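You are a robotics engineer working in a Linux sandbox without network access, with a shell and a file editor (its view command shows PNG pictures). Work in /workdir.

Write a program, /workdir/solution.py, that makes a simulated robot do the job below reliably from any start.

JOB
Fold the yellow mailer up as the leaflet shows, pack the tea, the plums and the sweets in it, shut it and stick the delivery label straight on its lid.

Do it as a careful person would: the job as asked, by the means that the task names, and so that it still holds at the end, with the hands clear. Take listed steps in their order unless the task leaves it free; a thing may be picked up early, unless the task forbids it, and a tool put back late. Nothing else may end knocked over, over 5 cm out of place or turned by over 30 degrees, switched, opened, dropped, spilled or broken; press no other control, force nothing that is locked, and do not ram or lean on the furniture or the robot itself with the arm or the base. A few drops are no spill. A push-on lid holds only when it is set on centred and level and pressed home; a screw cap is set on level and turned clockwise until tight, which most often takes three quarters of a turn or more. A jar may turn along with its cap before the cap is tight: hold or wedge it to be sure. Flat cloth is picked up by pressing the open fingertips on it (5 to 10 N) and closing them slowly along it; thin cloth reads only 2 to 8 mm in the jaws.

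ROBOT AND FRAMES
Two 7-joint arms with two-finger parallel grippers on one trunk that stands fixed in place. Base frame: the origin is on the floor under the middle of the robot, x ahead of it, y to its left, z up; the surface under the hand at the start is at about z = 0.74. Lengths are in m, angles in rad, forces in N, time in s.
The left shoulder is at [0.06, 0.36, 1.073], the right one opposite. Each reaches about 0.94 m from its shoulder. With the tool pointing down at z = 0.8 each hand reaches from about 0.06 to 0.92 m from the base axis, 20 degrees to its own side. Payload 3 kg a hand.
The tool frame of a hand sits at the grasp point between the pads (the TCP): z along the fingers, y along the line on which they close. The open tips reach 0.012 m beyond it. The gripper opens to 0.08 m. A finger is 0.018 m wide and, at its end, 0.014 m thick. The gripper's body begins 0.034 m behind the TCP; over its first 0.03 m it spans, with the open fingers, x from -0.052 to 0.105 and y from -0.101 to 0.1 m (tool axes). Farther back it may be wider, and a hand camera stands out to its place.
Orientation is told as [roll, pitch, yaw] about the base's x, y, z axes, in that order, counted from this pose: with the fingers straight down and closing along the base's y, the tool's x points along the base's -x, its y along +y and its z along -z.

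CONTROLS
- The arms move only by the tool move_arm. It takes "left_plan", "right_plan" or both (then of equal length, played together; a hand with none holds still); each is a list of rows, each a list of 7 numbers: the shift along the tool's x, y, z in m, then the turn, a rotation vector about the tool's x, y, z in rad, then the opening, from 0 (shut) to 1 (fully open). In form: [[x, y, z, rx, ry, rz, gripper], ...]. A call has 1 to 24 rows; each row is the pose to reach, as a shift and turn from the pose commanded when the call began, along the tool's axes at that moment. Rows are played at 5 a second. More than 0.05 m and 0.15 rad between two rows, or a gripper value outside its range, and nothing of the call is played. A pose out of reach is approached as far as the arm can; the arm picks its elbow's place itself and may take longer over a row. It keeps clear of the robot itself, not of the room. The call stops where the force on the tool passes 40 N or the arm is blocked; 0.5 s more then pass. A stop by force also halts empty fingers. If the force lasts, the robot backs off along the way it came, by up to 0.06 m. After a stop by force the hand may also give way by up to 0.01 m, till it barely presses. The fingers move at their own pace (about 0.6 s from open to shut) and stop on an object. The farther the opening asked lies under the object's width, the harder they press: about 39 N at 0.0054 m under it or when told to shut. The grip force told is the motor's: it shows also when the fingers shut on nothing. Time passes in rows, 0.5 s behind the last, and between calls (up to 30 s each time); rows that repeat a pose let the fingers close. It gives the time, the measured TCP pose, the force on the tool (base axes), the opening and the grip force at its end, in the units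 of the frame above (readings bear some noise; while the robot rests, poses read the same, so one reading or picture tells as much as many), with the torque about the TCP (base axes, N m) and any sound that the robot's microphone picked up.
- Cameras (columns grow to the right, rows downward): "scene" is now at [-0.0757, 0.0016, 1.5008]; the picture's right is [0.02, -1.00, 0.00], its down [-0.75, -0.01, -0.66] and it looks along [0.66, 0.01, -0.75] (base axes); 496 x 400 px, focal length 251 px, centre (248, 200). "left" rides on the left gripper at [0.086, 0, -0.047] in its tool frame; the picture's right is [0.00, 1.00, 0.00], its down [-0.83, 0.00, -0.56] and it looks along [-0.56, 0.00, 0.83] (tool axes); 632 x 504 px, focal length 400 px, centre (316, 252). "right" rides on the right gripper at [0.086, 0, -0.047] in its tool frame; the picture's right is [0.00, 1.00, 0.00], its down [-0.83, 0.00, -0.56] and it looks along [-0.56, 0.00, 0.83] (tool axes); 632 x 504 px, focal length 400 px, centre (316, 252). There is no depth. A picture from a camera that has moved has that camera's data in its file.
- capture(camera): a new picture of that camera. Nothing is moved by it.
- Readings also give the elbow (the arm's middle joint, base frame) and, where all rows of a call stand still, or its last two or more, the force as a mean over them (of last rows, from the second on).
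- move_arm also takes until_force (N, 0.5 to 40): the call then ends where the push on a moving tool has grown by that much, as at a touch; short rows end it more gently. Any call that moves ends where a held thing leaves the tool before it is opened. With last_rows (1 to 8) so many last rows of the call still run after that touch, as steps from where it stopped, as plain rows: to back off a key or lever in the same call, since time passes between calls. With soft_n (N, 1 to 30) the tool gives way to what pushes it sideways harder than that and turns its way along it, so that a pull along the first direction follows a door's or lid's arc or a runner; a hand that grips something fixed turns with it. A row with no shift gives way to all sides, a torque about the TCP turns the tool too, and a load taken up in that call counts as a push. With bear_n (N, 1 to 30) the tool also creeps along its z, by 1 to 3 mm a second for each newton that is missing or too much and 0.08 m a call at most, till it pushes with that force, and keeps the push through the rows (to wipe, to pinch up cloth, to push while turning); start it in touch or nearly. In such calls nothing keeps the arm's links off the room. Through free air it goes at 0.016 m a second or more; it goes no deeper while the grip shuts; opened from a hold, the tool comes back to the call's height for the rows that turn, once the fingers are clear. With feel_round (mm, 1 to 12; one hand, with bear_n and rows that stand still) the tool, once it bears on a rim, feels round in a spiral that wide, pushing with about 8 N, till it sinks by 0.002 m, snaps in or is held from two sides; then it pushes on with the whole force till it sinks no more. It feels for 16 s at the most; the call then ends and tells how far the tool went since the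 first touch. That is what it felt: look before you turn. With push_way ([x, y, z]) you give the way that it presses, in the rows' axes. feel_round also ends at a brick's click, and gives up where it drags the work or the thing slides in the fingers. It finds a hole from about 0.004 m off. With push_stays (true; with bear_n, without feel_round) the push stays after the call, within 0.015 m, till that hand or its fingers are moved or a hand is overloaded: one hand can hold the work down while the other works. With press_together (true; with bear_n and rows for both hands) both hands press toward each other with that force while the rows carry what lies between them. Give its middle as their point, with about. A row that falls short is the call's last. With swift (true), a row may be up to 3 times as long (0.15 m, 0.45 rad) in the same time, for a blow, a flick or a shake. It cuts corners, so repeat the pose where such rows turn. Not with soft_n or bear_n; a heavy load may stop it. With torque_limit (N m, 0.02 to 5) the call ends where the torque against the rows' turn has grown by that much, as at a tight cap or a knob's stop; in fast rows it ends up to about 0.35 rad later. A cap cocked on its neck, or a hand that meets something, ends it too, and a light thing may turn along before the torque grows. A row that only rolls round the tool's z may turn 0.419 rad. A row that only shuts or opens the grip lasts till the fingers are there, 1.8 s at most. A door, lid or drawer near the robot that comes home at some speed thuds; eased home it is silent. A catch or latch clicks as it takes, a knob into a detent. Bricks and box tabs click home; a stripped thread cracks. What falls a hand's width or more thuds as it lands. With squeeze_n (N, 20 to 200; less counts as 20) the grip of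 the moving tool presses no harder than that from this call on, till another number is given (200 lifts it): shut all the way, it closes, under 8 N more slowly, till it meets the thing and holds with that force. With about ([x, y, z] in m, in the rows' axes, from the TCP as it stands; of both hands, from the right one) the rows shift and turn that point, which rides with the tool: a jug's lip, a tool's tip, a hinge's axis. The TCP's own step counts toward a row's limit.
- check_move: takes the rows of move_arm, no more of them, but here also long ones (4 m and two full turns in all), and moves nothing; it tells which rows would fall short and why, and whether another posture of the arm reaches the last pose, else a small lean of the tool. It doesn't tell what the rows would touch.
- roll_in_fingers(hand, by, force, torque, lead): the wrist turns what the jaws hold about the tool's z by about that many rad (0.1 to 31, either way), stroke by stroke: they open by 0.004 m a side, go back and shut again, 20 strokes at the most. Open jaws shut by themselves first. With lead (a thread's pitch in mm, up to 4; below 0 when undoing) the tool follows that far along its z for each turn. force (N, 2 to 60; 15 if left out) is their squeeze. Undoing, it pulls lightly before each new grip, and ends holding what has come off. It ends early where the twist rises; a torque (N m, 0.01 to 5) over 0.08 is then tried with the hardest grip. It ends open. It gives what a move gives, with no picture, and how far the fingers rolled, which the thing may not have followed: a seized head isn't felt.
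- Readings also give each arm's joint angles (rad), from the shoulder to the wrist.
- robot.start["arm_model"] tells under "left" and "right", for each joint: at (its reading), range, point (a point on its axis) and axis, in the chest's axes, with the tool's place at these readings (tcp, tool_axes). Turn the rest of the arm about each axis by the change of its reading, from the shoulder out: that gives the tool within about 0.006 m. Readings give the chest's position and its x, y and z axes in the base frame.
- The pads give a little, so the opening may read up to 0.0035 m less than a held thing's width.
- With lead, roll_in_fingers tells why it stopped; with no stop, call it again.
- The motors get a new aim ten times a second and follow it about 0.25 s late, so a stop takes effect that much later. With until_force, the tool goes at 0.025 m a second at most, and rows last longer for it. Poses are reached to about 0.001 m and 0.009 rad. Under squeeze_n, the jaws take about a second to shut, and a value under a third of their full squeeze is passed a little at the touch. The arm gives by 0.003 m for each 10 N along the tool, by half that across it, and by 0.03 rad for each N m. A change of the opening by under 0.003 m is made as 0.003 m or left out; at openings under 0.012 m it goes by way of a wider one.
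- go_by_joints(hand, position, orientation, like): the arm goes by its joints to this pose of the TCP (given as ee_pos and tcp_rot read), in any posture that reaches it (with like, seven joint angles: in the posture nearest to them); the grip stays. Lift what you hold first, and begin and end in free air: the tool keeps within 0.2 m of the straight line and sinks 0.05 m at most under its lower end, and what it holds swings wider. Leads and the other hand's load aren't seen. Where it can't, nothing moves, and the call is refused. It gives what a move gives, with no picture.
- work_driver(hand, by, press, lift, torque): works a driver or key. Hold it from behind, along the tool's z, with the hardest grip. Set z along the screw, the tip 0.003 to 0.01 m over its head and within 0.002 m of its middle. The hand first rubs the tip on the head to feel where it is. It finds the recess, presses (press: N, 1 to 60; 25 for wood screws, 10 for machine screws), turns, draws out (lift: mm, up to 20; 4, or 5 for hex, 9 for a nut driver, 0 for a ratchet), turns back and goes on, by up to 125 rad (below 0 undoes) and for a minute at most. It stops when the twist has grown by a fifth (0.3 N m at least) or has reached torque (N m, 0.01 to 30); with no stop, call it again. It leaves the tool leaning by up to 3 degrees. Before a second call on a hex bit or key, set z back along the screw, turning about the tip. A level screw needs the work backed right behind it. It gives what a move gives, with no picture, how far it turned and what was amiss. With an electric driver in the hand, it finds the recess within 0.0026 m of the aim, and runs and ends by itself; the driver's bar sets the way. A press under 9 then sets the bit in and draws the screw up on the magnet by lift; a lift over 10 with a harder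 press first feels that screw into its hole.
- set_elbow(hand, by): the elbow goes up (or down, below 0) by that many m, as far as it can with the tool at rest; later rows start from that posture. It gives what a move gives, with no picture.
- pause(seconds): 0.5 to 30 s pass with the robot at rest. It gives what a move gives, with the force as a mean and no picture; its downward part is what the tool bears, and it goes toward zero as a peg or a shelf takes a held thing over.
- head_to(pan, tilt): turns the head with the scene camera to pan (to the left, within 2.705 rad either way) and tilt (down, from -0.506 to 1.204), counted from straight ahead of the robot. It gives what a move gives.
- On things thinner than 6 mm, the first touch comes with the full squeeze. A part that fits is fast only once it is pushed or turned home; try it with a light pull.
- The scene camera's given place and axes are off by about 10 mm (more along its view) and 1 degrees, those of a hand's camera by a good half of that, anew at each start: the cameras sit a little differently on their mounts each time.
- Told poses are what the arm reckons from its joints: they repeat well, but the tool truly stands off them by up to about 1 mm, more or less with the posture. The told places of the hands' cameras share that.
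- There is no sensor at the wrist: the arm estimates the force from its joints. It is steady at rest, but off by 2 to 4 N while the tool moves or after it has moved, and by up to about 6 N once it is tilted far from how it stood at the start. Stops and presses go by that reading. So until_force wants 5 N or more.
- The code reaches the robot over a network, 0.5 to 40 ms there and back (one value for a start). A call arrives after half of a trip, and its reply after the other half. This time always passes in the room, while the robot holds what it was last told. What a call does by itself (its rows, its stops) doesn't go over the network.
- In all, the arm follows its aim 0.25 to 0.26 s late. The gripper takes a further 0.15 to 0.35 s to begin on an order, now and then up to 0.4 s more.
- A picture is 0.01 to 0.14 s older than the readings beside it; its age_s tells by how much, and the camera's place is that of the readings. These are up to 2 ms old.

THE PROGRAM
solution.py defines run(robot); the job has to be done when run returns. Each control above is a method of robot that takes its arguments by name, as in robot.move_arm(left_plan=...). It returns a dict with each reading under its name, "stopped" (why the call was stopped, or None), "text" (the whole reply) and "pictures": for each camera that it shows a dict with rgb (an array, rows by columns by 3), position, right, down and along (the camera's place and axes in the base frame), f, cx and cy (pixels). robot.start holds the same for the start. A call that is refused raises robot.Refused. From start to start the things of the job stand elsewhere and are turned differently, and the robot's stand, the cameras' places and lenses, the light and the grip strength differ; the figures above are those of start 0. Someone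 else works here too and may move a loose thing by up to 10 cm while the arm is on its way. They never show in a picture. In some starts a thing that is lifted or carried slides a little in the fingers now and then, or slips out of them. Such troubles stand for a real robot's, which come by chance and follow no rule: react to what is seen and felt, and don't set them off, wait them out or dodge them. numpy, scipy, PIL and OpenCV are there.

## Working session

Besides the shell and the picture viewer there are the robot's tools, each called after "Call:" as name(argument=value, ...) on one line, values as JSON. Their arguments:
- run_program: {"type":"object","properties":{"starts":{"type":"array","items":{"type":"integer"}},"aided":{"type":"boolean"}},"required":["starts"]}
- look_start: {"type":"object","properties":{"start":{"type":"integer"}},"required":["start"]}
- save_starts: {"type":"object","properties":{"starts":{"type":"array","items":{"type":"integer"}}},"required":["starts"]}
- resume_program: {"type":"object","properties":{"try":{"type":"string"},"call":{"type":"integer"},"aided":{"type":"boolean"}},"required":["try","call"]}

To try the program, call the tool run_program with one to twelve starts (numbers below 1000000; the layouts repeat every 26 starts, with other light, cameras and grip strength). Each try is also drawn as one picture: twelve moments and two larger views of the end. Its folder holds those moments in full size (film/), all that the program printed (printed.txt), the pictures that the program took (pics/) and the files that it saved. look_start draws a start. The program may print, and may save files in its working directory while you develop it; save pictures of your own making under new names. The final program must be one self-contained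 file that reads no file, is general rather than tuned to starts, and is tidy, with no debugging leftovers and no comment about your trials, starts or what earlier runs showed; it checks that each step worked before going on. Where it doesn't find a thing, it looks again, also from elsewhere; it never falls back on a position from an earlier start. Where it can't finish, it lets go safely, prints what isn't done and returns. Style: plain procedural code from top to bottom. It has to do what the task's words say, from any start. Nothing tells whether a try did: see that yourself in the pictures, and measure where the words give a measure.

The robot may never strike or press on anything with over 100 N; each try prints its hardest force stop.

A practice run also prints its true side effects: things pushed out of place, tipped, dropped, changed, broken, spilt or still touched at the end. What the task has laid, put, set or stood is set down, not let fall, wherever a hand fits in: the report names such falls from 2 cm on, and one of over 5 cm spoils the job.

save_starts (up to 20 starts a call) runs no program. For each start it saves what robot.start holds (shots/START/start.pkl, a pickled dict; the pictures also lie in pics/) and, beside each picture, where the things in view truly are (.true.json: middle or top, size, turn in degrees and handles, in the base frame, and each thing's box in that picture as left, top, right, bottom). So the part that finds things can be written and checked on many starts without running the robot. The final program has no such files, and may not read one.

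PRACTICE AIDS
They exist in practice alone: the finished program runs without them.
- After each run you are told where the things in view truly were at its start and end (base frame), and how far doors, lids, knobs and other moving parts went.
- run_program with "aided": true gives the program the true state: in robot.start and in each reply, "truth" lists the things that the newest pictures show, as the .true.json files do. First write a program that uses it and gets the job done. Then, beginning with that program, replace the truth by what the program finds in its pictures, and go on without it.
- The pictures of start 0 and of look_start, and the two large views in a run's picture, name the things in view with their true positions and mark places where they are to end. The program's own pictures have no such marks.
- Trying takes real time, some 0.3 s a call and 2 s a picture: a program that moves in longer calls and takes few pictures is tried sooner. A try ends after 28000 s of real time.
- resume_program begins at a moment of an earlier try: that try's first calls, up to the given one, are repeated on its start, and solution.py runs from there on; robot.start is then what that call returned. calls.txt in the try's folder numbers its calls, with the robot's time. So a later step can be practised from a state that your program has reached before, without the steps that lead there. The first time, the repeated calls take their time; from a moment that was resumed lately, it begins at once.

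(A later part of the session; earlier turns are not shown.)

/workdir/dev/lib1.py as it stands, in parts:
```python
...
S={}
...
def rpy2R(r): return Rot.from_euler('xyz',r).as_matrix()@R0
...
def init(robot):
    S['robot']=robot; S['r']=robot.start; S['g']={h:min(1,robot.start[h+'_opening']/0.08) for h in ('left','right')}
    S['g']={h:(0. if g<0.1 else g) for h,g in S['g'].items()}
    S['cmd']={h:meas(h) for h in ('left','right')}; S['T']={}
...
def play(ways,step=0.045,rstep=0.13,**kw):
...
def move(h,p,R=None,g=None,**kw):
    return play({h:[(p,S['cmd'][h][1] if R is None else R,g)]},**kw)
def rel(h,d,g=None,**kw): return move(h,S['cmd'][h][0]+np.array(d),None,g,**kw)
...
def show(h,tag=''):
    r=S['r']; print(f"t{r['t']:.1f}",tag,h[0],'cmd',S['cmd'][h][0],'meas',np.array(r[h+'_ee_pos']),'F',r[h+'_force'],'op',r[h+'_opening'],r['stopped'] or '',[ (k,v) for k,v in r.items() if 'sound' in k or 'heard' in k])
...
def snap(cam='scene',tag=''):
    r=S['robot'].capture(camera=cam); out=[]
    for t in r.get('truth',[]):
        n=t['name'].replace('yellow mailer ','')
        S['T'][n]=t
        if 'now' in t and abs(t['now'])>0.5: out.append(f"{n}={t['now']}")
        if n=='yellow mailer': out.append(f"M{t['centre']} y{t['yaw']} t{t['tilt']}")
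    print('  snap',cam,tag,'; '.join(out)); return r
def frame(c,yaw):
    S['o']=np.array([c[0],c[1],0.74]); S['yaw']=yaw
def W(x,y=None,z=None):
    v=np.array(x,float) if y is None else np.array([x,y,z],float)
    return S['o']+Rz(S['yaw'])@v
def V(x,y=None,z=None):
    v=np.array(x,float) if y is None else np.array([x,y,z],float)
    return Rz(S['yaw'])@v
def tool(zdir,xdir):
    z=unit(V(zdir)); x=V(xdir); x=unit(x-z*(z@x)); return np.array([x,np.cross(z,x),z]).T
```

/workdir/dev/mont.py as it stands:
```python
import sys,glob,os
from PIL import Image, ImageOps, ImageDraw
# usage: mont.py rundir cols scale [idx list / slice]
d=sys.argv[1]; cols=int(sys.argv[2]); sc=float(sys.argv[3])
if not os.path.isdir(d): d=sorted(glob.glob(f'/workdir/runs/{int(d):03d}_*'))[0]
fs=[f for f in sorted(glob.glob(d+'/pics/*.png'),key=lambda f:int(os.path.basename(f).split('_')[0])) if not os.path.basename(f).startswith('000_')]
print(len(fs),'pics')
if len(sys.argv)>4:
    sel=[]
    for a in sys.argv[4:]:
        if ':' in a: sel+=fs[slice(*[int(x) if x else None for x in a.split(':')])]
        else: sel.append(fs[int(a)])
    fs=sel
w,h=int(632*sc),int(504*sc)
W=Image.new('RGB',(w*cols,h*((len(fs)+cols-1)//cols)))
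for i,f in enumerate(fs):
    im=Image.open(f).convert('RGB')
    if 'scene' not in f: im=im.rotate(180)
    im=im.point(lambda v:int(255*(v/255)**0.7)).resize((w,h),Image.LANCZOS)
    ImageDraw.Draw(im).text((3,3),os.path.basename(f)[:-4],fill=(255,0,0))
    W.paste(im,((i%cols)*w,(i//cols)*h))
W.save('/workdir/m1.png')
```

View /workdir/m1.png

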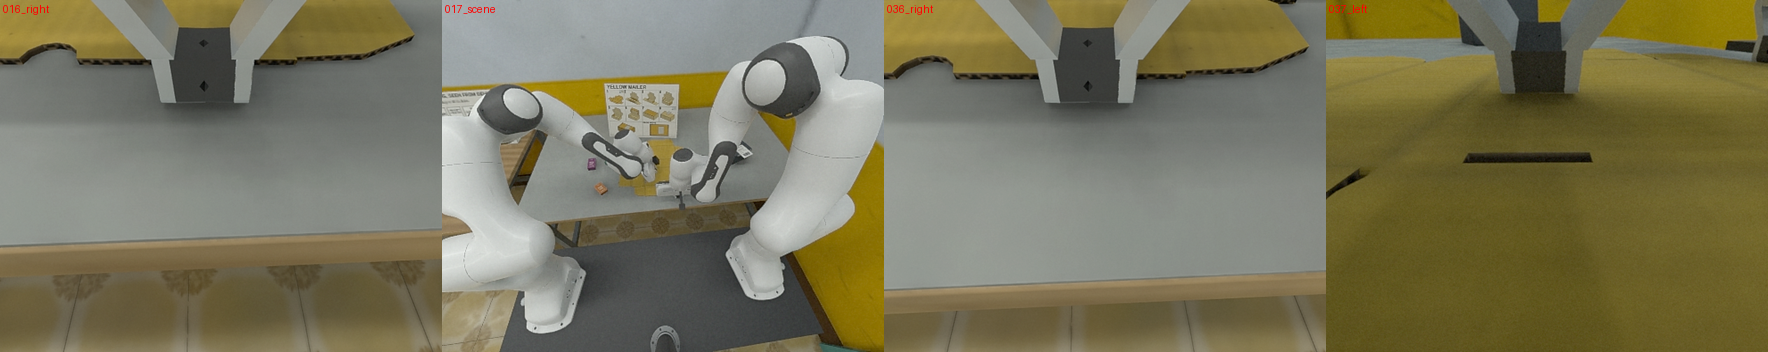

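```bash
cd /workdir; cat >> dev/lib1.py <<'E'
import builtins
def print(*a,**k):
    with open('log.txt','a') as f: builtins.print(*a,file=f,**k)
E
cat > dev/res.sh <<'E'
#!/bin/bash
cd /workdir; d=$(ls -d runs/* | sort -t/ -k2 -n | tail -1); echo $d; cat $d/log.txt | cut -c1-260; cat $d/printed.txt | tail -20
[ -n "$1" ] && python3 dev/mont.py $d "$@"
E
chmod +x dev/res.sh
cat dev/lib1.py > solution.py; cat >> solution.py <<'E'
def run(robot):
    init(robot)
    frame((0.483,-0.07),-92.2*D)
    RR=tool([0,0,-1],[0,-1,0])
    RL=tool([0.0,-0.6,-1],[0,1,0])
    RL=tool([0.6,0,-1],[-1,0,0])
    play({'left':[(W(-0.07,0.04,0.1),RL,0)],'right':[(W(0.2,-0.135,0.15),RR,0)]})
    move('left',W(-0.07,0.04,0.022),RL)
    move('left',W(-0.07,0.04,0.014),RL,step=0.002); show('left')
    X=0.07
    play({'right':[(W(X,-0.135,0.06),RR),(W(X,-0.135,0.02),RR)]})
    play({'right':[(W(X,-0.135,0.0125),RR),(W(X,-0.1265,0.0125),RR)]},step=0.002); show('right')
    def arc(th,pre=0.0015,low=0):
        r=0.061-pre
        return W(X,-0.058-r*np.cos(th*D)-0.0015*np.sin(th*D)-0.009,0.0125+r*np.sin(th*D)-low)
    for a in (5,10,20,30):
        play({'right':[(arc(t),RR) for t in np.linspace(a-(5 if a<=10 else 10),a,4)[1:]]}); show('right'); snap('right',a)
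    play({'right':[(arc(t),RR) for t in (35,40,45,50,55,60)]}); show('right'); snap('right',60)
    play({'right':[(arc(t,0,(t-60)*0.0005),RR) for t in (70,80,90)]}); show('right'); snap('right',90)
    rel('right',V(0,-0.06,0),step=0.01); snap('right','rel90')
    S['r']=robot.pause(seconds=10); snap('right','rel90+10s')
    for th in (120,150,170):
        def P(t):
            t=t*D; r=0.04
            return W(X,-0.058-r*np.cos(t)-0.0015*np.sin(t)-0.009,0.012+0.0015+r*np.sin(t)-0.0015*np.cos(t))
        play({'right':[(W(X,-0.13,0.035),RR),(P(70),RR)]+[(P(t),RR) for t in range(80,th+1,10)]},step=0.01); show('right'); snap('right',th)
        play({'right':[(P(t),RR) for t in range(th-10,69,-10)]+[(W(X,-0.13,0.05),RR)]},step=0.01); snap('right',f'rel{th}')
    S['r']=robot.pause(seconds=10); snap('right','+10s')
    snap('scene')
E
```

```text
(no output)
```

Call:
run_program(starts=[7], aided=true)

```text
start 7: the program ran to its end; ended at 60 s after 36 calls; force stops 0; side effects: order box is still touched; picture: runs/006_start7/film.png
truly, at the start (base frame, m): yellow mailer middle [0.483, -0.07, 0.741], turned -92.0 degrees; tea middle [0.6, 0.191, 0.752], turned 150.0 degrees; yellow mailer inside top [0.487, -0.07, 0.743], turned -92.0 degrees; plums middle [0.604, 0.305, 0.751], turned 93.0 degrees; sweets middle [0.434, 0.243, 0.749], turned 127.0 degrees; delivery label middle [0.54, -0.504, 0.815], turned -68.0 degrees; yellow mailer right lid wing middle [0.654, -0.186, 0.741], turned to 0.0 degrees (shut 90.0, open 0.0); yellow mailer right back ear middle [0.565, -0.193, 0.741], turned to 0.0 degrees (shut 90.0, open 0.0); yellow mailer lid middle [0.657, -0.076, 0.741], turned to -0.0 degrees (shut 90.0, open 0.0);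 yellow mailer back wall middle [0.571, -0.073, 0.741], turned to -0.0 degrees (shut 90.0, open 0.0); yellow mailer right outer wall middle [0.478, -0.199, 0.741], turned to -0.0 degrees (shut 90.0, open 0.0); yellow mailer tuck flap middle [0.74, -0.08, 0.741], turned to -0.0 degrees (shut 90.0, open 0.0); yellow mailer right inner wall middle [0.475, -0.266, 0.741], turned to 0.0 degrees (shut 90.0, open 0.0); yellow mailer left inner wall middle [0.491, 0.126, 0.741], turned to 0.0 degrees (shut 90.0, open 0.0); yellow mailer left lid wing middle [0.662, 0.033, 0.741], turned to 0.0 degrees (shut 90.0, open 0.0); yellow mailer left wall top middle [0.489, 0.093, 0.741], turned to 0.0 degrees (shut 90.0, open 0.0)
truly, at the end (base frame, m): yellow mailer middle [0.484, -0.07, 0.741], turned -92.0 degrees; tea middle [0.6, 0.191, 0.752], turned 150.0 degrees; plums middle [0.604, 0.305, 0.751], turned 93.0 degrees; sweets middle [0.434, 0.243, 0.749], turned 127.0 degrees; delivery label middle [0.54, -0.504, 0.815], turned -68.0 degrees; yellow mailer left back ear middle [0.575, 0.047, 0.742], turned to 0.0 degrees (shut 90.0, open 0.0); yellow mailer left outer wall middle [0.489, 0.059, 0.741], turned to 0.0 degrees (shut 90.0, open 0.0); yellow mailer right front ear middle [0.393, -0.187, 0.742], turned to -0.0 degrees (shut 90.0, open 0.0); yellow mailer back wall middle [0.572, -0.073, 0.741], turned to 0.0 degrees (shut 90.0, open 0.0); yellow mailer front wall middle [0.396, -0.067, 0.742], turned to 0.0 degrees (shut 90.0, open 0.0); yellow mailer left wall top middle [0.49, 0.093, 0.742], turned to -0.0 degrees (shut 90.0, open 0.0); yellow mailer left inner wall middle [0.491, 0.126, 0.742], turned to -0.0 degrees (shut 90.0, open 0.0); yellow mailer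 left front ear middle [0.402, 0.054, 0.742], turned to -0.0 degrees (shut 90.0, open 0.0); yellow mailer left lid wing middle [0.663, 0.033, 0.742], turned to 0.0 degrees (shut 90.0, open 0.0); yellow mailer right outer wall middle [0.479, -0.199, 0.742], turned to -0.0 degrees (shut 90.0, open 0.0); yellow mailer lid middle [0.658, -0.077, 0.741], turned to -0.0 degrees (shut 90.0, open 0.0)
truly, parts that move: yellow mailer right lid wing turns from 90 (shut) to 0 (open) degrees: 0 at the start, 0 to 0 on the way, 0 at the end; yellow mailer right back ear turns from 90 (shut) to 0 (open) degrees: 0 at the start, 0 to 0 on the way, 0 at the end; yellow mailer lid turns from 90 (shut) to 0 (open) degrees: -0 at the start, -0 to -0 on the way, -0 at the end; yellow mailer back wall turns from 90 (shut) to 0 (open) degrees: -0 at the start, -0 to -0 on the way, 0 at the end; yellow mailer right outer wall turns from 90 (shut) to 0 (open) degrees: -0 at the start, -0 to -0 on the way, -0 at the end; yellow mailer tuck flap turns from 90 (shut) to 0 (open) degrees: -0 at the start, -0 to -0 on the way, -0 at the end; yellow mailer right inner wall turns from 90 (shut) to 0 (open) degrees: 0 at the start, 0 to 0 on the way, 0 at the end; yellow mailer left inner wall turns from 90 (shut) to 0 (open) degrees: 0 at the start, 0 to 0 on the way, -0 at the end
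```

```bash
/workdir/dev/res.sh 5 0.55
```

```text
runs/006_start7
t6.1  l cmd [ 0.5257 -0.0016  0.754 ] meas [ 0.5255 -0.0015  0.7578] F [-1.9, 1.6, 9.8] op 0.0  []
t10.0  r cmd [ 0.3539 -0.1351  0.7525] meas [ 0.3533 -0.1349  0.7527] F [-1.2, -0.4, -0.5] op 0.0  []
t11.2  r cmd [ 0.354  -0.1351  0.7577] meas [ 0.3533 -0.1349  0.7574] F [0.3, 0.5, -1.4] op 0.0  []
  snap right 5 M[0.484, -0.07, 0.741] y-92.0 t0
t12.3  r cmd [ 0.3545 -0.1351  0.7628] meas [ 0.3538 -0.1348  0.7627] F [0.3, 0.3, -1.7] op 0.0  []
  snap right 10 M[0.484, -0.07, 0.741] y-92.0 t0
t13.4  r cmd [ 0.357  -0.1352  0.7729] meas [ 0.3566 -0.1355  0.7729] F [1.5, 0.3, -1.9] op 0.0  []
  snap right 20 M[0.484, -0.07, 0.741] y-92.0 t0
t14.5  r cmd [ 0.3611 -0.1354  0.7823] meas [ 0.3613 -0.135   0.7823] F [-0.1, -1.0, -2.3] op 0.0  []
  snap right 30 M[0.484, -0.07, 0.741] y-92.0 t0
t16.2  r cmd [ 0.3823 -0.1362  0.804 ] meas [ 0.3816 -0.1367  0.8039] F [-0.1, -0.5, -2.2] op 0.0  []
  snap right 60 M[0.484, -0.07, 0.741] y-92.0 t0
t17.4  r cmd [ 0.4119 -0.1373  0.7985] meas [ 0.4112 -0.1378  0.7982] F [0.2, 0.0, -0.6] op 0.0  []
  snap right 90 M[0.484, -0.07, 0.741] y-92.0 t0
  snap right rel90 M[0.484, -0.07, 0.741] y-92.0 t0
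  snap right rel90+10s M[0.484, -0.07, 0.741] y-92.0 t0
t32.9  r cmd [ 0.432  -0.1381  0.7889] meas [ 0.4313 -0.1381  0.7882] F [-0.6, -0.3, -1.1] op 0.0  []
  snap right 120 M[0.484, -0.07, 0.741] y-92.0 t0
  snap right rel120 M[0.484, -0.07, 0.741] y-92.0 t0
t39.2  r cmd [ 0.4472 -0.1387  0.7748] meas [ 0.4465 -0.1382  0.775 ] F [-0.7, -1.0, 0.7] op 0.0  []
  snap right 150 M[0.484, -0.07, 0.741] y-92.0 t0
  snap right rel150 M[0.484, -0.07, 0.741] y-92.0 t0
t46.4  r cmd [ 0.4525 -0.1389  0.7619] meas [ 0.4514 -0.139   0.7613] F [0.7, 0.8, 0.6] op 0.0  []
  snap right 170 M[0.484, -0.07, 0.741] y-92.0 t0
  snap right rel170 M[0.484, -0.07, 0.741] y-92.0 t0
  snap right +10s M[0.484, -0.07, 0.741] y-92.0 t0
  snap scene  M[0.484, -0.07, 0.741] y-92.0 t0
16 pics
```

View /workdir/m1.png

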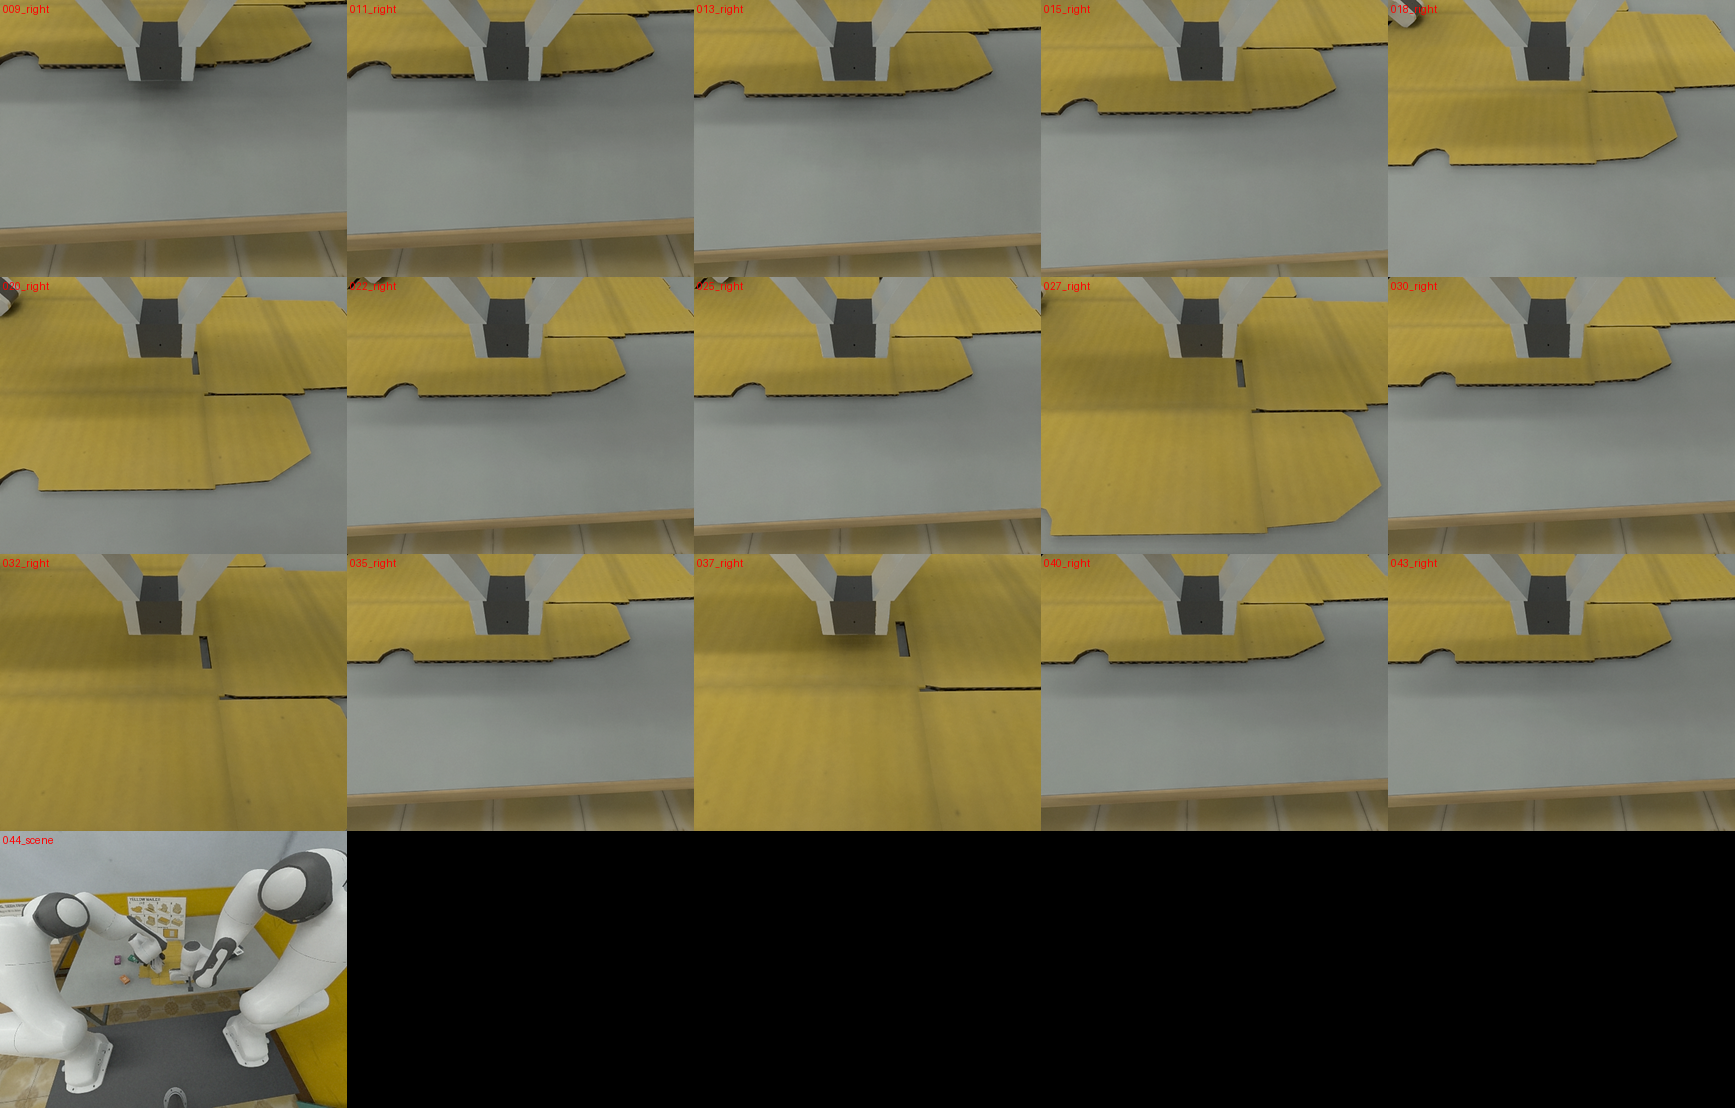

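```bash
cd /workdir; cat dev/lib1.py > solution.py; cat >> solution.py <<'E'
def run(robot):
    init(robot)
    frame((0.484,-0.07),-92.2*D)
    RR=tool([0,0,-1],[0,-1,0])
    S['cmd']['left']=(np.array([0.5257,-0.0016,0.754]),tool([0.6,0,-1],[-1,0,0]))
    X=0.07
    S['cmd']['right']=(np.array([0.3539,-0.1351,0.7525]),RR)
    rel('left',[0,0,-0.003]); show('left')
    for i in range(8):
        r=rel('right',V(0,0.001,0)); show('right'); show('left')
        if r['right_force'][0]<-6: break
    snap('right')
    p0=S['cmd']['right'][0]
    def arc(th,low=0):
        r=0.06
        return p0+V(0,r-r*np.cos(th*D)-0.0015*np.sin(th*D),r*np.sin(th*D)-low)
    for a in (2,5,10,20,30):
        play({'right':[(arc(t),RR) for t in np.linspace({2:0,5:2,10:5}.get(a,a-10),a,4)[1:]]}); show('right')
        if a in (5,30): r=snap('right',a)
E
cat runs/006_start7/calls.txt | head -8
```

```text
1 3.7 s move_arm
2 4.6 s move_arm
3 6.1 s move_arm
4 7.7 s move_arm
5 10.0 s move_arm
6 11.2 s move_arm
7 11.2 s capture
8 12.3 s move_arm
```

Call:
resume_program(try="006_start7", call=5, aided=true)

```text
start 7: the program ran to its end; ended at 22 s after 17 calls; force stops 0; side effects: order box is still touched; picture: runs/007_start7/film.png
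truly, at the start (base frame, m): yellow mailer middle [0.483, -0.07, 0.741], turned -92.0 degrees; tea middle [0.6, 0.191, 0.752], turned 150.0 degrees; yellow mailer inside top [0.487, -0.07, 0.743], turned -92.0 degrees; plums middle [0.604, 0.305, 0.751], turned 93.0 degrees; sweets middle [0.434, 0.243, 0.749], turned 127.0 degrees; delivery label middle [0.54, -0.504, 0.815], turned -68.0 degrees; yellow mailer right lid wing middle [0.654, -0.186, 0.741], turned to 0.0 degrees (shut 90.0, open 0.0); yellow mailer right back ear middle [0.565, -0.193, 0.741], turned to 0.0 degrees (shut 90.0, open 0.0); yellow mailer lid middle [0.657, -0.076, 0.741], turned to -0.0 degrees (shut 90.0, open 0.0); yellow mailer back wall middle [0.571, -0.073, 0.741], turned to -0.0 degrees (shut 90.0, open 0.0); yellow mailer right outer wall middle [0.478, -0.199, 0.741], turned to -0.0 degrees (shut 90.0, open 0.0); yellow mailer tuck flap middle [0.74, -0.08, 0.741], turned to -0.0 degrees (shut 90.0, open 0.0); yellow mailer right inner wall middle [0.475, -0.266, 0.741], turned to 0.0 degrees (shut 90.0, open 0.0); yellow mailer left inner wall middle [0.491, 0.126, 0.741], turned to 0.0 degrees (shut 90.0, open 0.0); yellow mailer left lid wing middle [0.662, 0.033, 0.741], turned to 0.0 degrees (shut 90.0, open 0.0); yellow mailer left wall top middle [0.489, 0.093, 0.741], turned to 0.0 degrees (shut 90.0, open 0.0)
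truly, at the end (base frame, m): yellow mailer middle [0.488, -0.072, 0.741], turned -89.0 degrees; tea middle [0.6, 0.191, 0.752], turned 150.0 degrees; plums middle [0.604, 0.305, 0.751], turned 93.0 degrees; sweets middle [0.434, 0.243, 0.749], turned 127.0 degrees; delivery label middle [0.54, -0.504, 0.815], turned -68.0 degrees; yellow mailer left back ear middle [0.574, 0.049, 0.742], turned to 0.0 degrees (shut 90.0, open 0.0); yellow mailer left outer wall middle [0.487, 0.057, 0.742], turned to 0.1 degrees (shut 90.0, open 0.0); yellow mailer right front ear middle [0.403, -0.193, 0.742], turned to 0.0 degrees (shut 90.0, open 0.0); yellow mailer front wall middle [0.401, -0.073, 0.742], turned to 0.1 degrees (shut 90.0, open 0.0); yellow mailer back wall middle [0.577, -0.071, 0.741], turned to -0.0 degrees (shut 90.0, open 0.0); yellow mailer left wall top middle [0.487, 0.091, 0.742], turned to -0.0 degrees (shut 90.0, open 0.0); yellow mailer left inner wall middle [0.486, 0.124, 0.742], turned to -0.0 degrees (shut 90.0, open 0.0); yellow mailer left front ear middle [0.4, 0.048, 0.742], turned to 0.0 degrees (shut 90.0, open 0.0); yellow mailer left lid wing middle [0.662, 0.039, 0.742], turned to 0.0 degrees (shut 90.0, open 0.0); yellow mailer right outer wall middle [0.49, -0.201, 0.742], turned to 0.1 degrees (shut 90.0, open 0.0); yellow mailer lid middle [0.663, -0.07, 0.742], turned to 0.0 degrees (shut 90.0, open 0.0)
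truly, parts that move: yellow mailer right lid wing turns from 90 (shut) to 0 (open) degrees: 0 at the start, 0 to 0 on the way, 0 at the end; yellow mailer right back ear turns from 90 (shut) to 0 (open) degrees: 0 at the start, 0 to 0 on the way, 0 at the end; yellow mailer lid turns from 90 (shut) to 0 (open) degrees: -0 at the start, -0 to -0 on the way, 0 at the end; yellow mailer back wall turns from 90 (shut) to 0 (open) degrees: -0 at the start, -0 to 0.4 on the way, -0 at the end; yellow mailer right outer wall turns from 90 (shut) to 0 (open) degrees: -0 at the start, -0 to 0.1 on the way, 0.1 at the end; yellow mailer tuck flap turns from 90 (shut) to 0 (open) degrees: -0 at the start, -0 to -0 on the way, -0 at the end; yellow mailer right inner wall turns from 90 (shut) to 0 (open) degrees: 0 at the start, 0 to 0 on the way, 0 at the end; yellow mailer left inner wall turns from 90 (shut) to 0 (open) degrees: 0 at the start, 0 to 0 on the way, -0 at the end
```

```bash
/workdir/dev/res.sh 3 0.7
```

```text
runs/007_start7
t10.8  l cmd [ 0.5257 -0.0016  0.751 ] meas [ 0.5256 -0.0015  0.7576] F [-1.4, 1.5, 16.0] op 0.0  []
t11.5  r cmd [ 0.3549 -0.1351  0.7525] meas [ 0.3533 -0.135   0.7526] F [-3.2, -0.5, -0.3] op 0.0  []
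t11.5  l cmd [ 0.5257 -0.0016  0.751 ] meas [ 0.5256 -0.0015  0.7576] F [-1.3, 1.3, 15.9] op 0.0  []
t12.2  r cmd [ 0.3559 -0.1352  0.7525] meas [ 0.3549 -0.1357  0.7529] F [-4.1, 0.2, 0.2] op 0.0  []
t12.2  l cmd [ 0.5257 -0.0016  0.751 ] meas [ 0.5258 -0.0015  0.7576] F [-0.8, 1.4, 15.8] op 0.0  []
t12.9  r cmd [ 0.3569 -0.1352  0.7525] meas [ 0.356  -0.1356  0.7523] F [-4.9, -0.5, -0.4] op 0.0  []
t12.9  l cmd [ 0.5257 -0.0016  0.751 ] meas [ 0.526  -0.0015  0.7576] F [-0.1, 0.8, 15.5] op 0.0  []
t13.6  r cmd [ 0.3579 -0.1353  0.7525] meas [ 0.3565 -0.1356  0.7524] F [-4.2, 0.2, -0.1] op 0.0  []
t13.6  l cmd [ 0.5257 -0.0016  0.751 ] meas [ 0.5261 -0.0015  0.7576] F [0.1, 0.8, 15.4] op 0.0  []
t14.3  r cmd [ 0.3589 -0.1353  0.7525] meas [ 0.3575 -0.1361  0.7525] F [-3.6, 0.5, -0.3] op 0.0  []
t14.3  l cmd [ 0.5257 -0.0016  0.751 ] meas [ 0.5264 -0.0016  0.7578] F [0.5, 0.9, 15.3] op 0.0  []
t15.0  r cmd [ 0.3599 -0.1353  0.7525] meas [ 0.3584 -0.1358  0.7526] F [-4.1, 0.2, 0.8] op 0.0  []
t15.0  l cmd [ 0.5257 -0.0016  0.751 ] meas [ 0.5266 -0.0016  0.7578] F [1.1, 0.6, 15.1] op 0.0  []
t15.7  r cmd [ 0.3609 -0.1354  0.7525] meas [ 0.3593 -0.136   0.7525] F [-3.1, -2.5, 2.4] op 0.0  []
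t15.7  l cmd [ 0.5257 -0.0016  0.751 ] meas [ 0.5267 -0.0016  0.7578] F [1.6, 0.5, 14.9] op 0.0  []
t16.4  r cmd [ 0.3619 -0.1354  0.7525] meas [ 0.3599 -0.1355  0.7525] F [-4.5, -1.5, 0.2] op 0.0  []
t16.4  l cmd [ 0.5257 -0.0016  0.751 ] meas [ 0.5269 -0.0015  0.7578] F [1.5, 0.6, 15.0] op 0.0  []
  snap right  M[0.488, -0.072, 0.741] y-90.0 t0
t17.6  r cmd [ 0.3619 -0.1354  0.7546] meas [ 0.3603 -0.1357  0.7542] F [-2.2, -1.3, -2.0] op 0.0  []
t18.7  r cmd [ 0.362  -0.1354  0.7577] meas [ 0.3609 -0.1359  0.7574] F [-2.1, -0.9, -4.9] op 0.0  []
  snap right 5 M[0.488, -0.072, 0.742] y-90.0 t0; front wall=3.1
t19.8  r cmd [ 0.3625 -0.1354  0.7629] meas [ 0.3621 -0.1361  0.7626] F [-1.9, -1.0, -2.9] op 0.0  []
t20.9  r cmd [ 0.365  -0.1355  0.773 ] meas [ 0.3644 -0.136   0.7728] F [-0.5, 0.4, -2.2] op 0.0  []
t22.0  r cmd [ 0.3692 -0.1357  0.7825] meas [ 0.3689 -0.1357  0.783 ] F [-0.4, -1.2, -4.3] op 0.0  []
  snap right 30 M[0.488, -0.072, 0.741] y-89.0 t0
3 pics
```

View /workdir/m1.png

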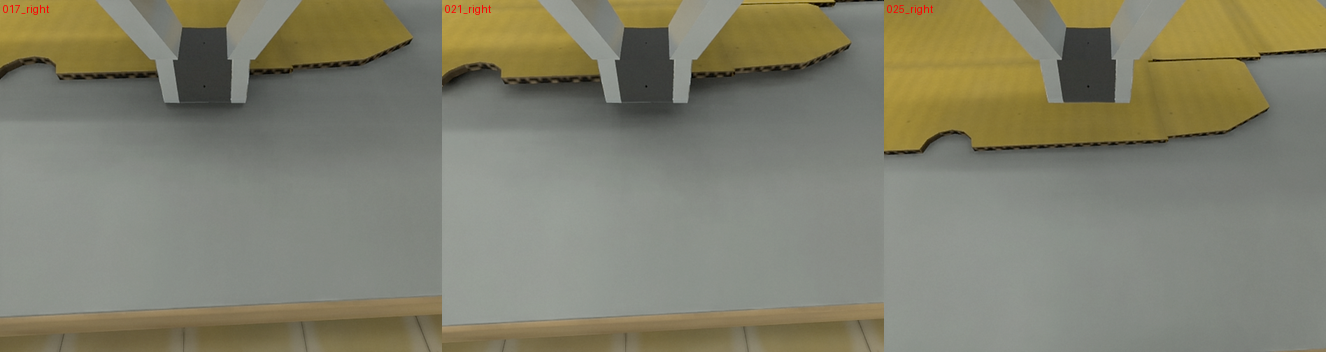

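```bash
cd /workdir; python3 -c "import mujoco" ; cat dev/lib1.py > solution.py; cat >> solution.py <<'E'
def run(robot):
    init(robot)
    frame((0.483,-0.07),-92.2*D)
    RR=tool([0,0,-1],[0,-1,0])
    RL=tool([0.6,0,-1],[-1,0,0])
    X=0.03
    RL=tool([0.0,-0.5,-1],[0,-1,0])
    RL=tool([0.0,-0.45,-1],[0,1,0])
    play({'left':[(W(0,0.15,0.25),rpy2R([0,0,-1.5]),1),(W(0,0.04,0.06),RL,1)],'right':[(W(0.2,-0.135,0.2),RR,0),(W(0.2,-0.135,0.1),RR,0)]})
    print(S['r']['left_joint angles'])
    move('left',W(0,0.04,0.022),RL)
    move('left',W(0,0.04,0.011),RL,step=0.002); show('left')
    play({'right':[(W(X,-0.135,0.06),RR),(W(X,-0.135,0.02),RR)]})
    play({'right':[(W(X,-0.135,0.0125),RR),(W(X,-0.1265,0.0125),RR)]},step=0.002); show('right')
    for i in range(8):
        r=rel('right',V(0,0.001,0)); show('right')
        if r['right_force'][0]<-7: break
    p0=S['cmd']['right'][0]
    def arc(th,low=0):
        r=0.06
        return p0+V(0,r-r*np.cos(th*D)-0.0015*np.sin(th*D),r*np.sin(th*D)-low)
    for a in (5,10,20,30):
        play({'right':[(arc(t),RR) for t in np.linspace({5:0,10:5}.get(a,a-10),a,4)[1:]]}); show('right')
        if a in (10,30): r=snap('right',a)
    if S['T']['front wall']['now']<10: return
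    play({'right':[(arc(t),RR) for t in (35,40,45,50,55,60)]}); show('right'); snap('right',60)
    def P(t):
        t=t*D; r=0.04
        return W(X,-0.058-r*np.cos(t)-0.0015*np.sin(t)-0.009,0.012+0.0015+r*np.sin(t)-0.0015*np.cos(t))
    rel('right',V(0,-0.05,0),step=0.01); snap('right','rel60')
    for th in (90,120,150):
        a0=max(S['T']['front wall']['now'],20)
        play({'right':[(W(X,-0.14,0.035),RR),(P(a0)+V(0,-0.03,0),RR)]+[(P(t),RR) for t in np.linspace(a0,th,8)]},step=0.01); show('right'); snap('right',th)
        play({'right':[(P(t),RR) for t in range(th-10,69,-10)]+[(W(X,-0.14,0.05),RR)]},step=0.01); snap('right',f'rel{th}')
    S['r']=robot.pause(seconds=5); snap('right','+5s')
    snap('scene')
E
```

```text
(no output)
```

Call:
run_program(starts=[7], aided=true)

```text
start 7: the program ran to its end; ended at 23 s after 20 calls; force stops 0; side effects: order box is still touched; picture: runs/008_start7/film.png
truly, at the start (base frame, m): yellow mailer middle [0.483, -0.07, 0.741], turned -92.0 degrees; tea middle [0.6, 0.191, 0.752], turned 150.0 degrees; yellow mailer inside top [0.487, -0.07, 0.743], turned -92.0 degrees; plums middle [0.604, 0.305, 0.751], turned 93.0 degrees; sweets middle [0.434, 0.243, 0.749], turned 127.0 degrees; delivery label middle [0.54, -0.504, 0.815], turned -68.0 degrees; yellow mailer right lid wing middle [0.654, -0.186, 0.741], turned to 0.0 degrees (shut 90.0, open 0.0); yellow mailer right back ear middle [0.565, -0.193, 0.741], turned to 0.0 degrees (shut 90.0, open 0.0); yellow mailer lid middle [0.657, -0.076, 0.741], turned to -0.0 degrees (shut 90.0, open 0.0); yellow mailer back wall middle [0.571, -0.073, 0.741], turned to -0.0 degrees (shut 90.0, open 0.0); yellow mailer right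 outer wall middle [0.478, -0.199, 0.741], turned to -0.0 degrees (shut 90.0, open 0.0); yellow mailer tuck flap middle [0.74, -0.08, 0.741], turned to -0.0 degrees (shut 90.0, open 0.0); yellow mailer right inner wall middle [0.475, -0.266, 0.741], turned to 0.0 degrees (shut 90.0, open 0.0); yellow mailer left inner wall middle [0.491, 0.126, 0.741], turned to 0.0 degrees (shut 90.0, open 0.0); yellow mailer left lid wing middle [0.662, 0.033, 0.741], turned to 0.0 degrees (shut 90.0, open 0.0); yellow mailer left wall top middle [0.489, 0.093, 0.741], turned to 0.0 degrees (shut 90.0, open 0.0)
truly, at the end (base frame, m): yellow mailer middle [0.488, -0.07, 0.741], turned -91.0 degrees; tea middle [0.6, 0.191, 0.752], turned 150.0 degrees; plums middle [0.604, 0.305, 0.751], turned 93.0 degrees; sweets middle [0.434, 0.243, 0.749], turned 127.0 degrees; delivery label middle [0.54, -0.504, 0.815], turned -68.0 degrees; yellow mailer back wall middle [0.577, -0.073, 0.741], turned to 0.0 degrees (shut 90.0, open 0.0); yellow mailer front wall middle [0.401, -0.068, 0.742], turned to 1.1 degrees (shut 90.0, open 0.0); yellow mailer right front ear middle [0.399, -0.189, 0.742], turned to 0.0 degrees (shut 90.0, open 0.0); yellow mailer left back ear middle [0.578, 0.048, 0.742], turned to 0.0 degrees (shut 90.0, open 0.0); yellow mailer right outer wall middle [0.485, -0.199, 0.742], turned to 0.0 degrees (shut 90.0, open 0.0); yellow mailer left outer wall middle [0.492, 0.059, 0.742], turned to 0.0 degrees (shut 90.0, open 0.0); yellow mailer lid middle [0.663, -0.075, 0.741], turned to -0.0 degrees (shut 90.0, open 0.0); yellow mailer left front ear middle [0.405, 0.052, 0.742], turned to 0.0 degrees (shut 90.0, open 0.0); yellow mailer right wall top middle [0.485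, -0.233, 0.742], turned to -0.0 degrees (shut 90.0, open 0.0); yellow mailer left wall top middle [0.492, 0.092, 0.742], turned to -0.0 degrees (shut 90.0, open 0.0); yellow mailer left lid wing middle [0.666, 0.035, 0.742], turned to 0.0 degrees (shut 90.0, open 0.0)
truly, parts that move: yellow mailer right lid wing turns from 90 (shut) to 0 (open) degrees: 0 at the start, 0 to 0 on the way, 0 at the end; yellow mailer right back ear turns from 90 (shut) to 0 (open) degrees: 0 at the start, 0 to 0 on the way, 0 at the end; yellow mailer lid turns from 90 (shut) to 0 (open) degrees: -0 at the start, -0 to -0 on the way, -0 at the end; yellow mailer back wall turns from 90 (shut) to 0 (open) degrees: -0 at the start, -0 to -0 on the way, 0 at the end; yellow mailer right outer wall turns from 90 (shut) to 0 (open) degrees: -0 at the start, -0 to -0 on the way, 0 at the end; yellow mailer tuck flap turns from 90 (shut) to 0 (open) degrees: -0 at the start, -0 to -0 on the way, -0 at the end; yellow mailer right inner wall turns from 90 (shut) to 0 (open) degrees: 0 at the start, 0 to 0 on the way, -0 at the end; yellow mailer left inner wall turns from 90 (shut) to 0 (open) degrees: 0 at the start, 0 to 0 on the way, 0 at the end
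```

```bash
/workdir/dev/res.sh 4 0.5
```

```text
runs/008_start7
[0.155, 0.955, 0.67, 1.539, -0.311, 1.155, -2.32]
t8.8  l cmd [ 0.523  -0.0715  0.751 ] meas [ 0.5223 -0.0721  0.7575] F [-6.2, 3.7, 15.3] op 0.08  []
t12.7  r cmd [ 0.3554 -0.0951  0.7525] meas [ 0.3545 -0.095   0.7528] F [-0.9, -0.9, -0.3] op 0.0  []
t13.4  r cmd [ 0.3564 -0.0952  0.7525] meas [ 0.355  -0.0952  0.7522] F [-3.2, 0.4, 1.1] op 0.0  []
t14.1  r cmd [ 0.3574 -0.0952  0.7525] meas [ 0.3562 -0.0953  0.7523] F [-4.0, 0.7, 0.6] op 0.0  []
t14.8  r cmd [ 0.3584 -0.0952  0.7525] meas [ 0.3567 -0.0954  0.7524] F [-5.8, 0.3, 0.8] op 0.0  []
t15.5  r cmd [ 0.3594 -0.0953  0.7525] meas [ 0.3567 -0.0956  0.7524] F [-6.7, 0.6, 0.8] op 0.0  []
t16.2  r cmd [ 0.3604 -0.0953  0.7525] meas [ 0.3579 -0.0957  0.7525] F [-5.8, -0.4, 1.6] op 0.0  []
t17.0  r cmd [ 0.3614 -0.0954  0.7525] meas [ 0.3583 -0.0953  0.7521] F [-6.6, 0.4, 1.0] op 0.0  []
t17.7  r cmd [ 0.3624 -0.0954  0.7525] meas [ 0.3595 -0.0955  0.7523] F [-6.8, 0.1, 1.4] op 0.0  []
t18.4  r cmd [ 0.3634 -0.0954  0.7525] meas [ 0.3603 -0.0957  0.7523] F [-7.4, -0.2, -0.5] op 0.0  []
t19.5  r cmd [ 0.3635 -0.0954  0.7577] meas [ 0.3606 -0.0959  0.7562] F [-8.5, -1.9, -4.0] op 0.0  []
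t20.6  r cmd [ 0.3641 -0.0955  0.7629] meas [ 0.364  -0.0956  0.7625] F [0.2, 0.1, -2.5] op 0.0  []
  snap right 10 M[0.489, -0.07, 0.741] y-91.0 t0; front wall=1.1
t21.7  r cmd [ 0.3665 -0.0955  0.773 ] meas [ 0.3656 -0.0958  0.7728] F [0.4, 1.0, -1.4] op 0.0  []
t22.8  r cmd [ 0.3707 -0.0957  0.7825] meas [ 0.3708 -0.096   0.7825] F [-0.3, 0.5, -3.0] op 0.0  []
  snap right 30 M[0.488, -0.07, 0.741] y-91.0 t0; front wall=1.1
2 pics
```

View /workdir/m1.png

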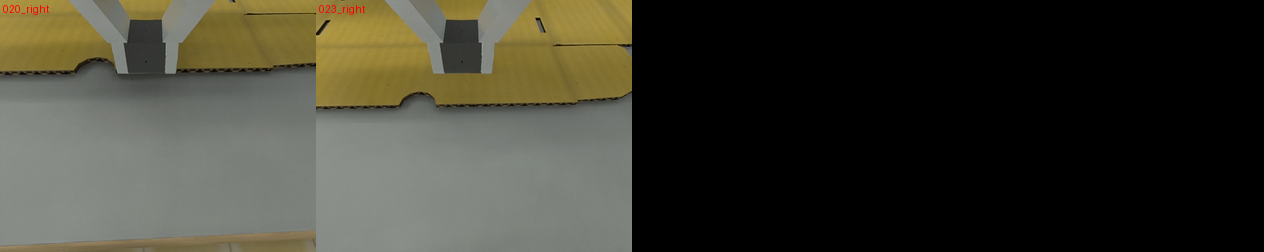

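```bash
cd /workdir; cat dev/lib1.py > solution.py; cat >> solution.py <<'E'
def P(t,X,r=0.04):
    t=t*D
    return W(X,-0.058-r*np.cos(t)-0.0015*np.sin(t)-0.009,0.012+0.0015+r*np.sin(t)-0.0015*np.cos(t))
def spring(X):
    RR=tool([0,0,-1],[0,-1,0])
    for th in (90,120,150,175):
        a0=max(S['T']['front wall']['now'],20)
        play({'right':[(W(X,-0.14,0.035),RR),(P(a0,X)+V(0,-0.03,0),RR)]+[(P(t,X),RR) for t in np.linspace(a0,th,8)]},step=0.02); show('right'); snap('right',th)
        play({'right':[(P(t,X),RR) for t in range(th-15,69,-15)]+[(W(X,-0.14,0.05),RR)]},step=0.02); snap('right',f'rel{th}')
    S['r']=S['robot'].pause(seconds=5); snap('right','+5s')
def run(robot):
    init(robot)
    m=[t for t in robot.start['truth'] if t['name']=='yellow mailer'][0]
    frame(m['centre'],m['yaw']*D)
    RL=tool([0.0,-0.45,-1],[0,1,0])
    X=0.03
    if m['centre'][0]<0.4:
        RR=tool([0,0.5,-1],[0,-1,0])
        play({'left':[(W(0,0.15,0.25),rpy2R([0,0,-1.5]),1),(W(0,0.04,0.06),RL,1)],'right':[(W(0.2,-0.135,0.2),RR,0),(W(0.2,-0.135,0.1),RR,0)]})
        move('left',W(0,0.04,0.022),RL)
        move('left',W(0,0.04,0.011),RL,step=0.003); show('left')
        play({'right':[(W(X,-0.15,0.05),RR),(W(X,-0.15,-0.003),RR),(W(X,-0.127,-0.003),RR)]},step=0.02); show('right'); snap('right')
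        for z,y in ((0.017,-0.122),(0.03,-0.112),(0.04,-0.098)):
            move('right',W(X,y,z),step=0.005); show('right'); snap('right',z)
            rel('right',V(0,0,-0.02) if z<0.02 else V(0,-0.04,-0.01),step=0.01); snap('right','rel')
        spring(X)
    else:
        # pad of one open finger on the edge
        RR=tool([0,-0.1,-1],[1,0,0])
        play({'left':[(W(0,0.15,0.25),rpy2R([0,0,-1.5]),1),(W(0,0.04,0.06),RL,1)],'right':[(W(0.2,-0.135,0.2),RR,0.3),(W(0.2,-0.135,0.1),RR,0.3)]})
        RL=tool([0.0,-0.7,-1],[0,1,0])
        move('left',W(0,0.045,0.022),RL)
        move('left',W(0,0.045,0.009),RL,step=0.003); show('left')
        a=8*D; X=0.035
        RR=tool([0,-np.sin(a),-np.cos(a)],[1,0,0])
        g=0.5
        yv=RR[:,1]*np.sign(RR[:,1]@V(0,-1,0))
        off=yv*g*0.04+RR[:,2]*0.012
        RR=tool([0,-np.sin(a),-np.cos(a)],[1,0,0])
        print('off',off)
        a=-6*D
        for a in (6*D,):
            off2=off+yv*0.014
            zc=off[2]-off2[2]
            play({'right':[(W(X,-0.128,0.04)-off,RR,g),(W(X,-0.128,0.01+zc)-off,RR,g)]})
            play({'right':[(W(X,-0.128,0.0003+zc)-off,RR),(W(X,-0.118,0.0003+zc)-off,RR)]},step=0.003); show('right')
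            for i in range(3):
                r=rel('right',V(0,0.002,0)); show('right')
            snap('right')
            p0=S['cmd']['right'][0]
            def arc(th,low=0):
                r=0.06
                return p0+V(0,r-r*np.cos(th*D)-0.0015*np.sin(th*D)+0.002*min(1,th/10),r*np.sin(th*D)-low)
            play({'right':[(arc(t),RR) for t in (4,8,12,16,20)]}); show('right'); snap('right',20)
            play({'right':[(arc(t),RR) for t in (25,30,35,40)]}); show('right'); snap('right',40)
E
```

```text
(no output)
```

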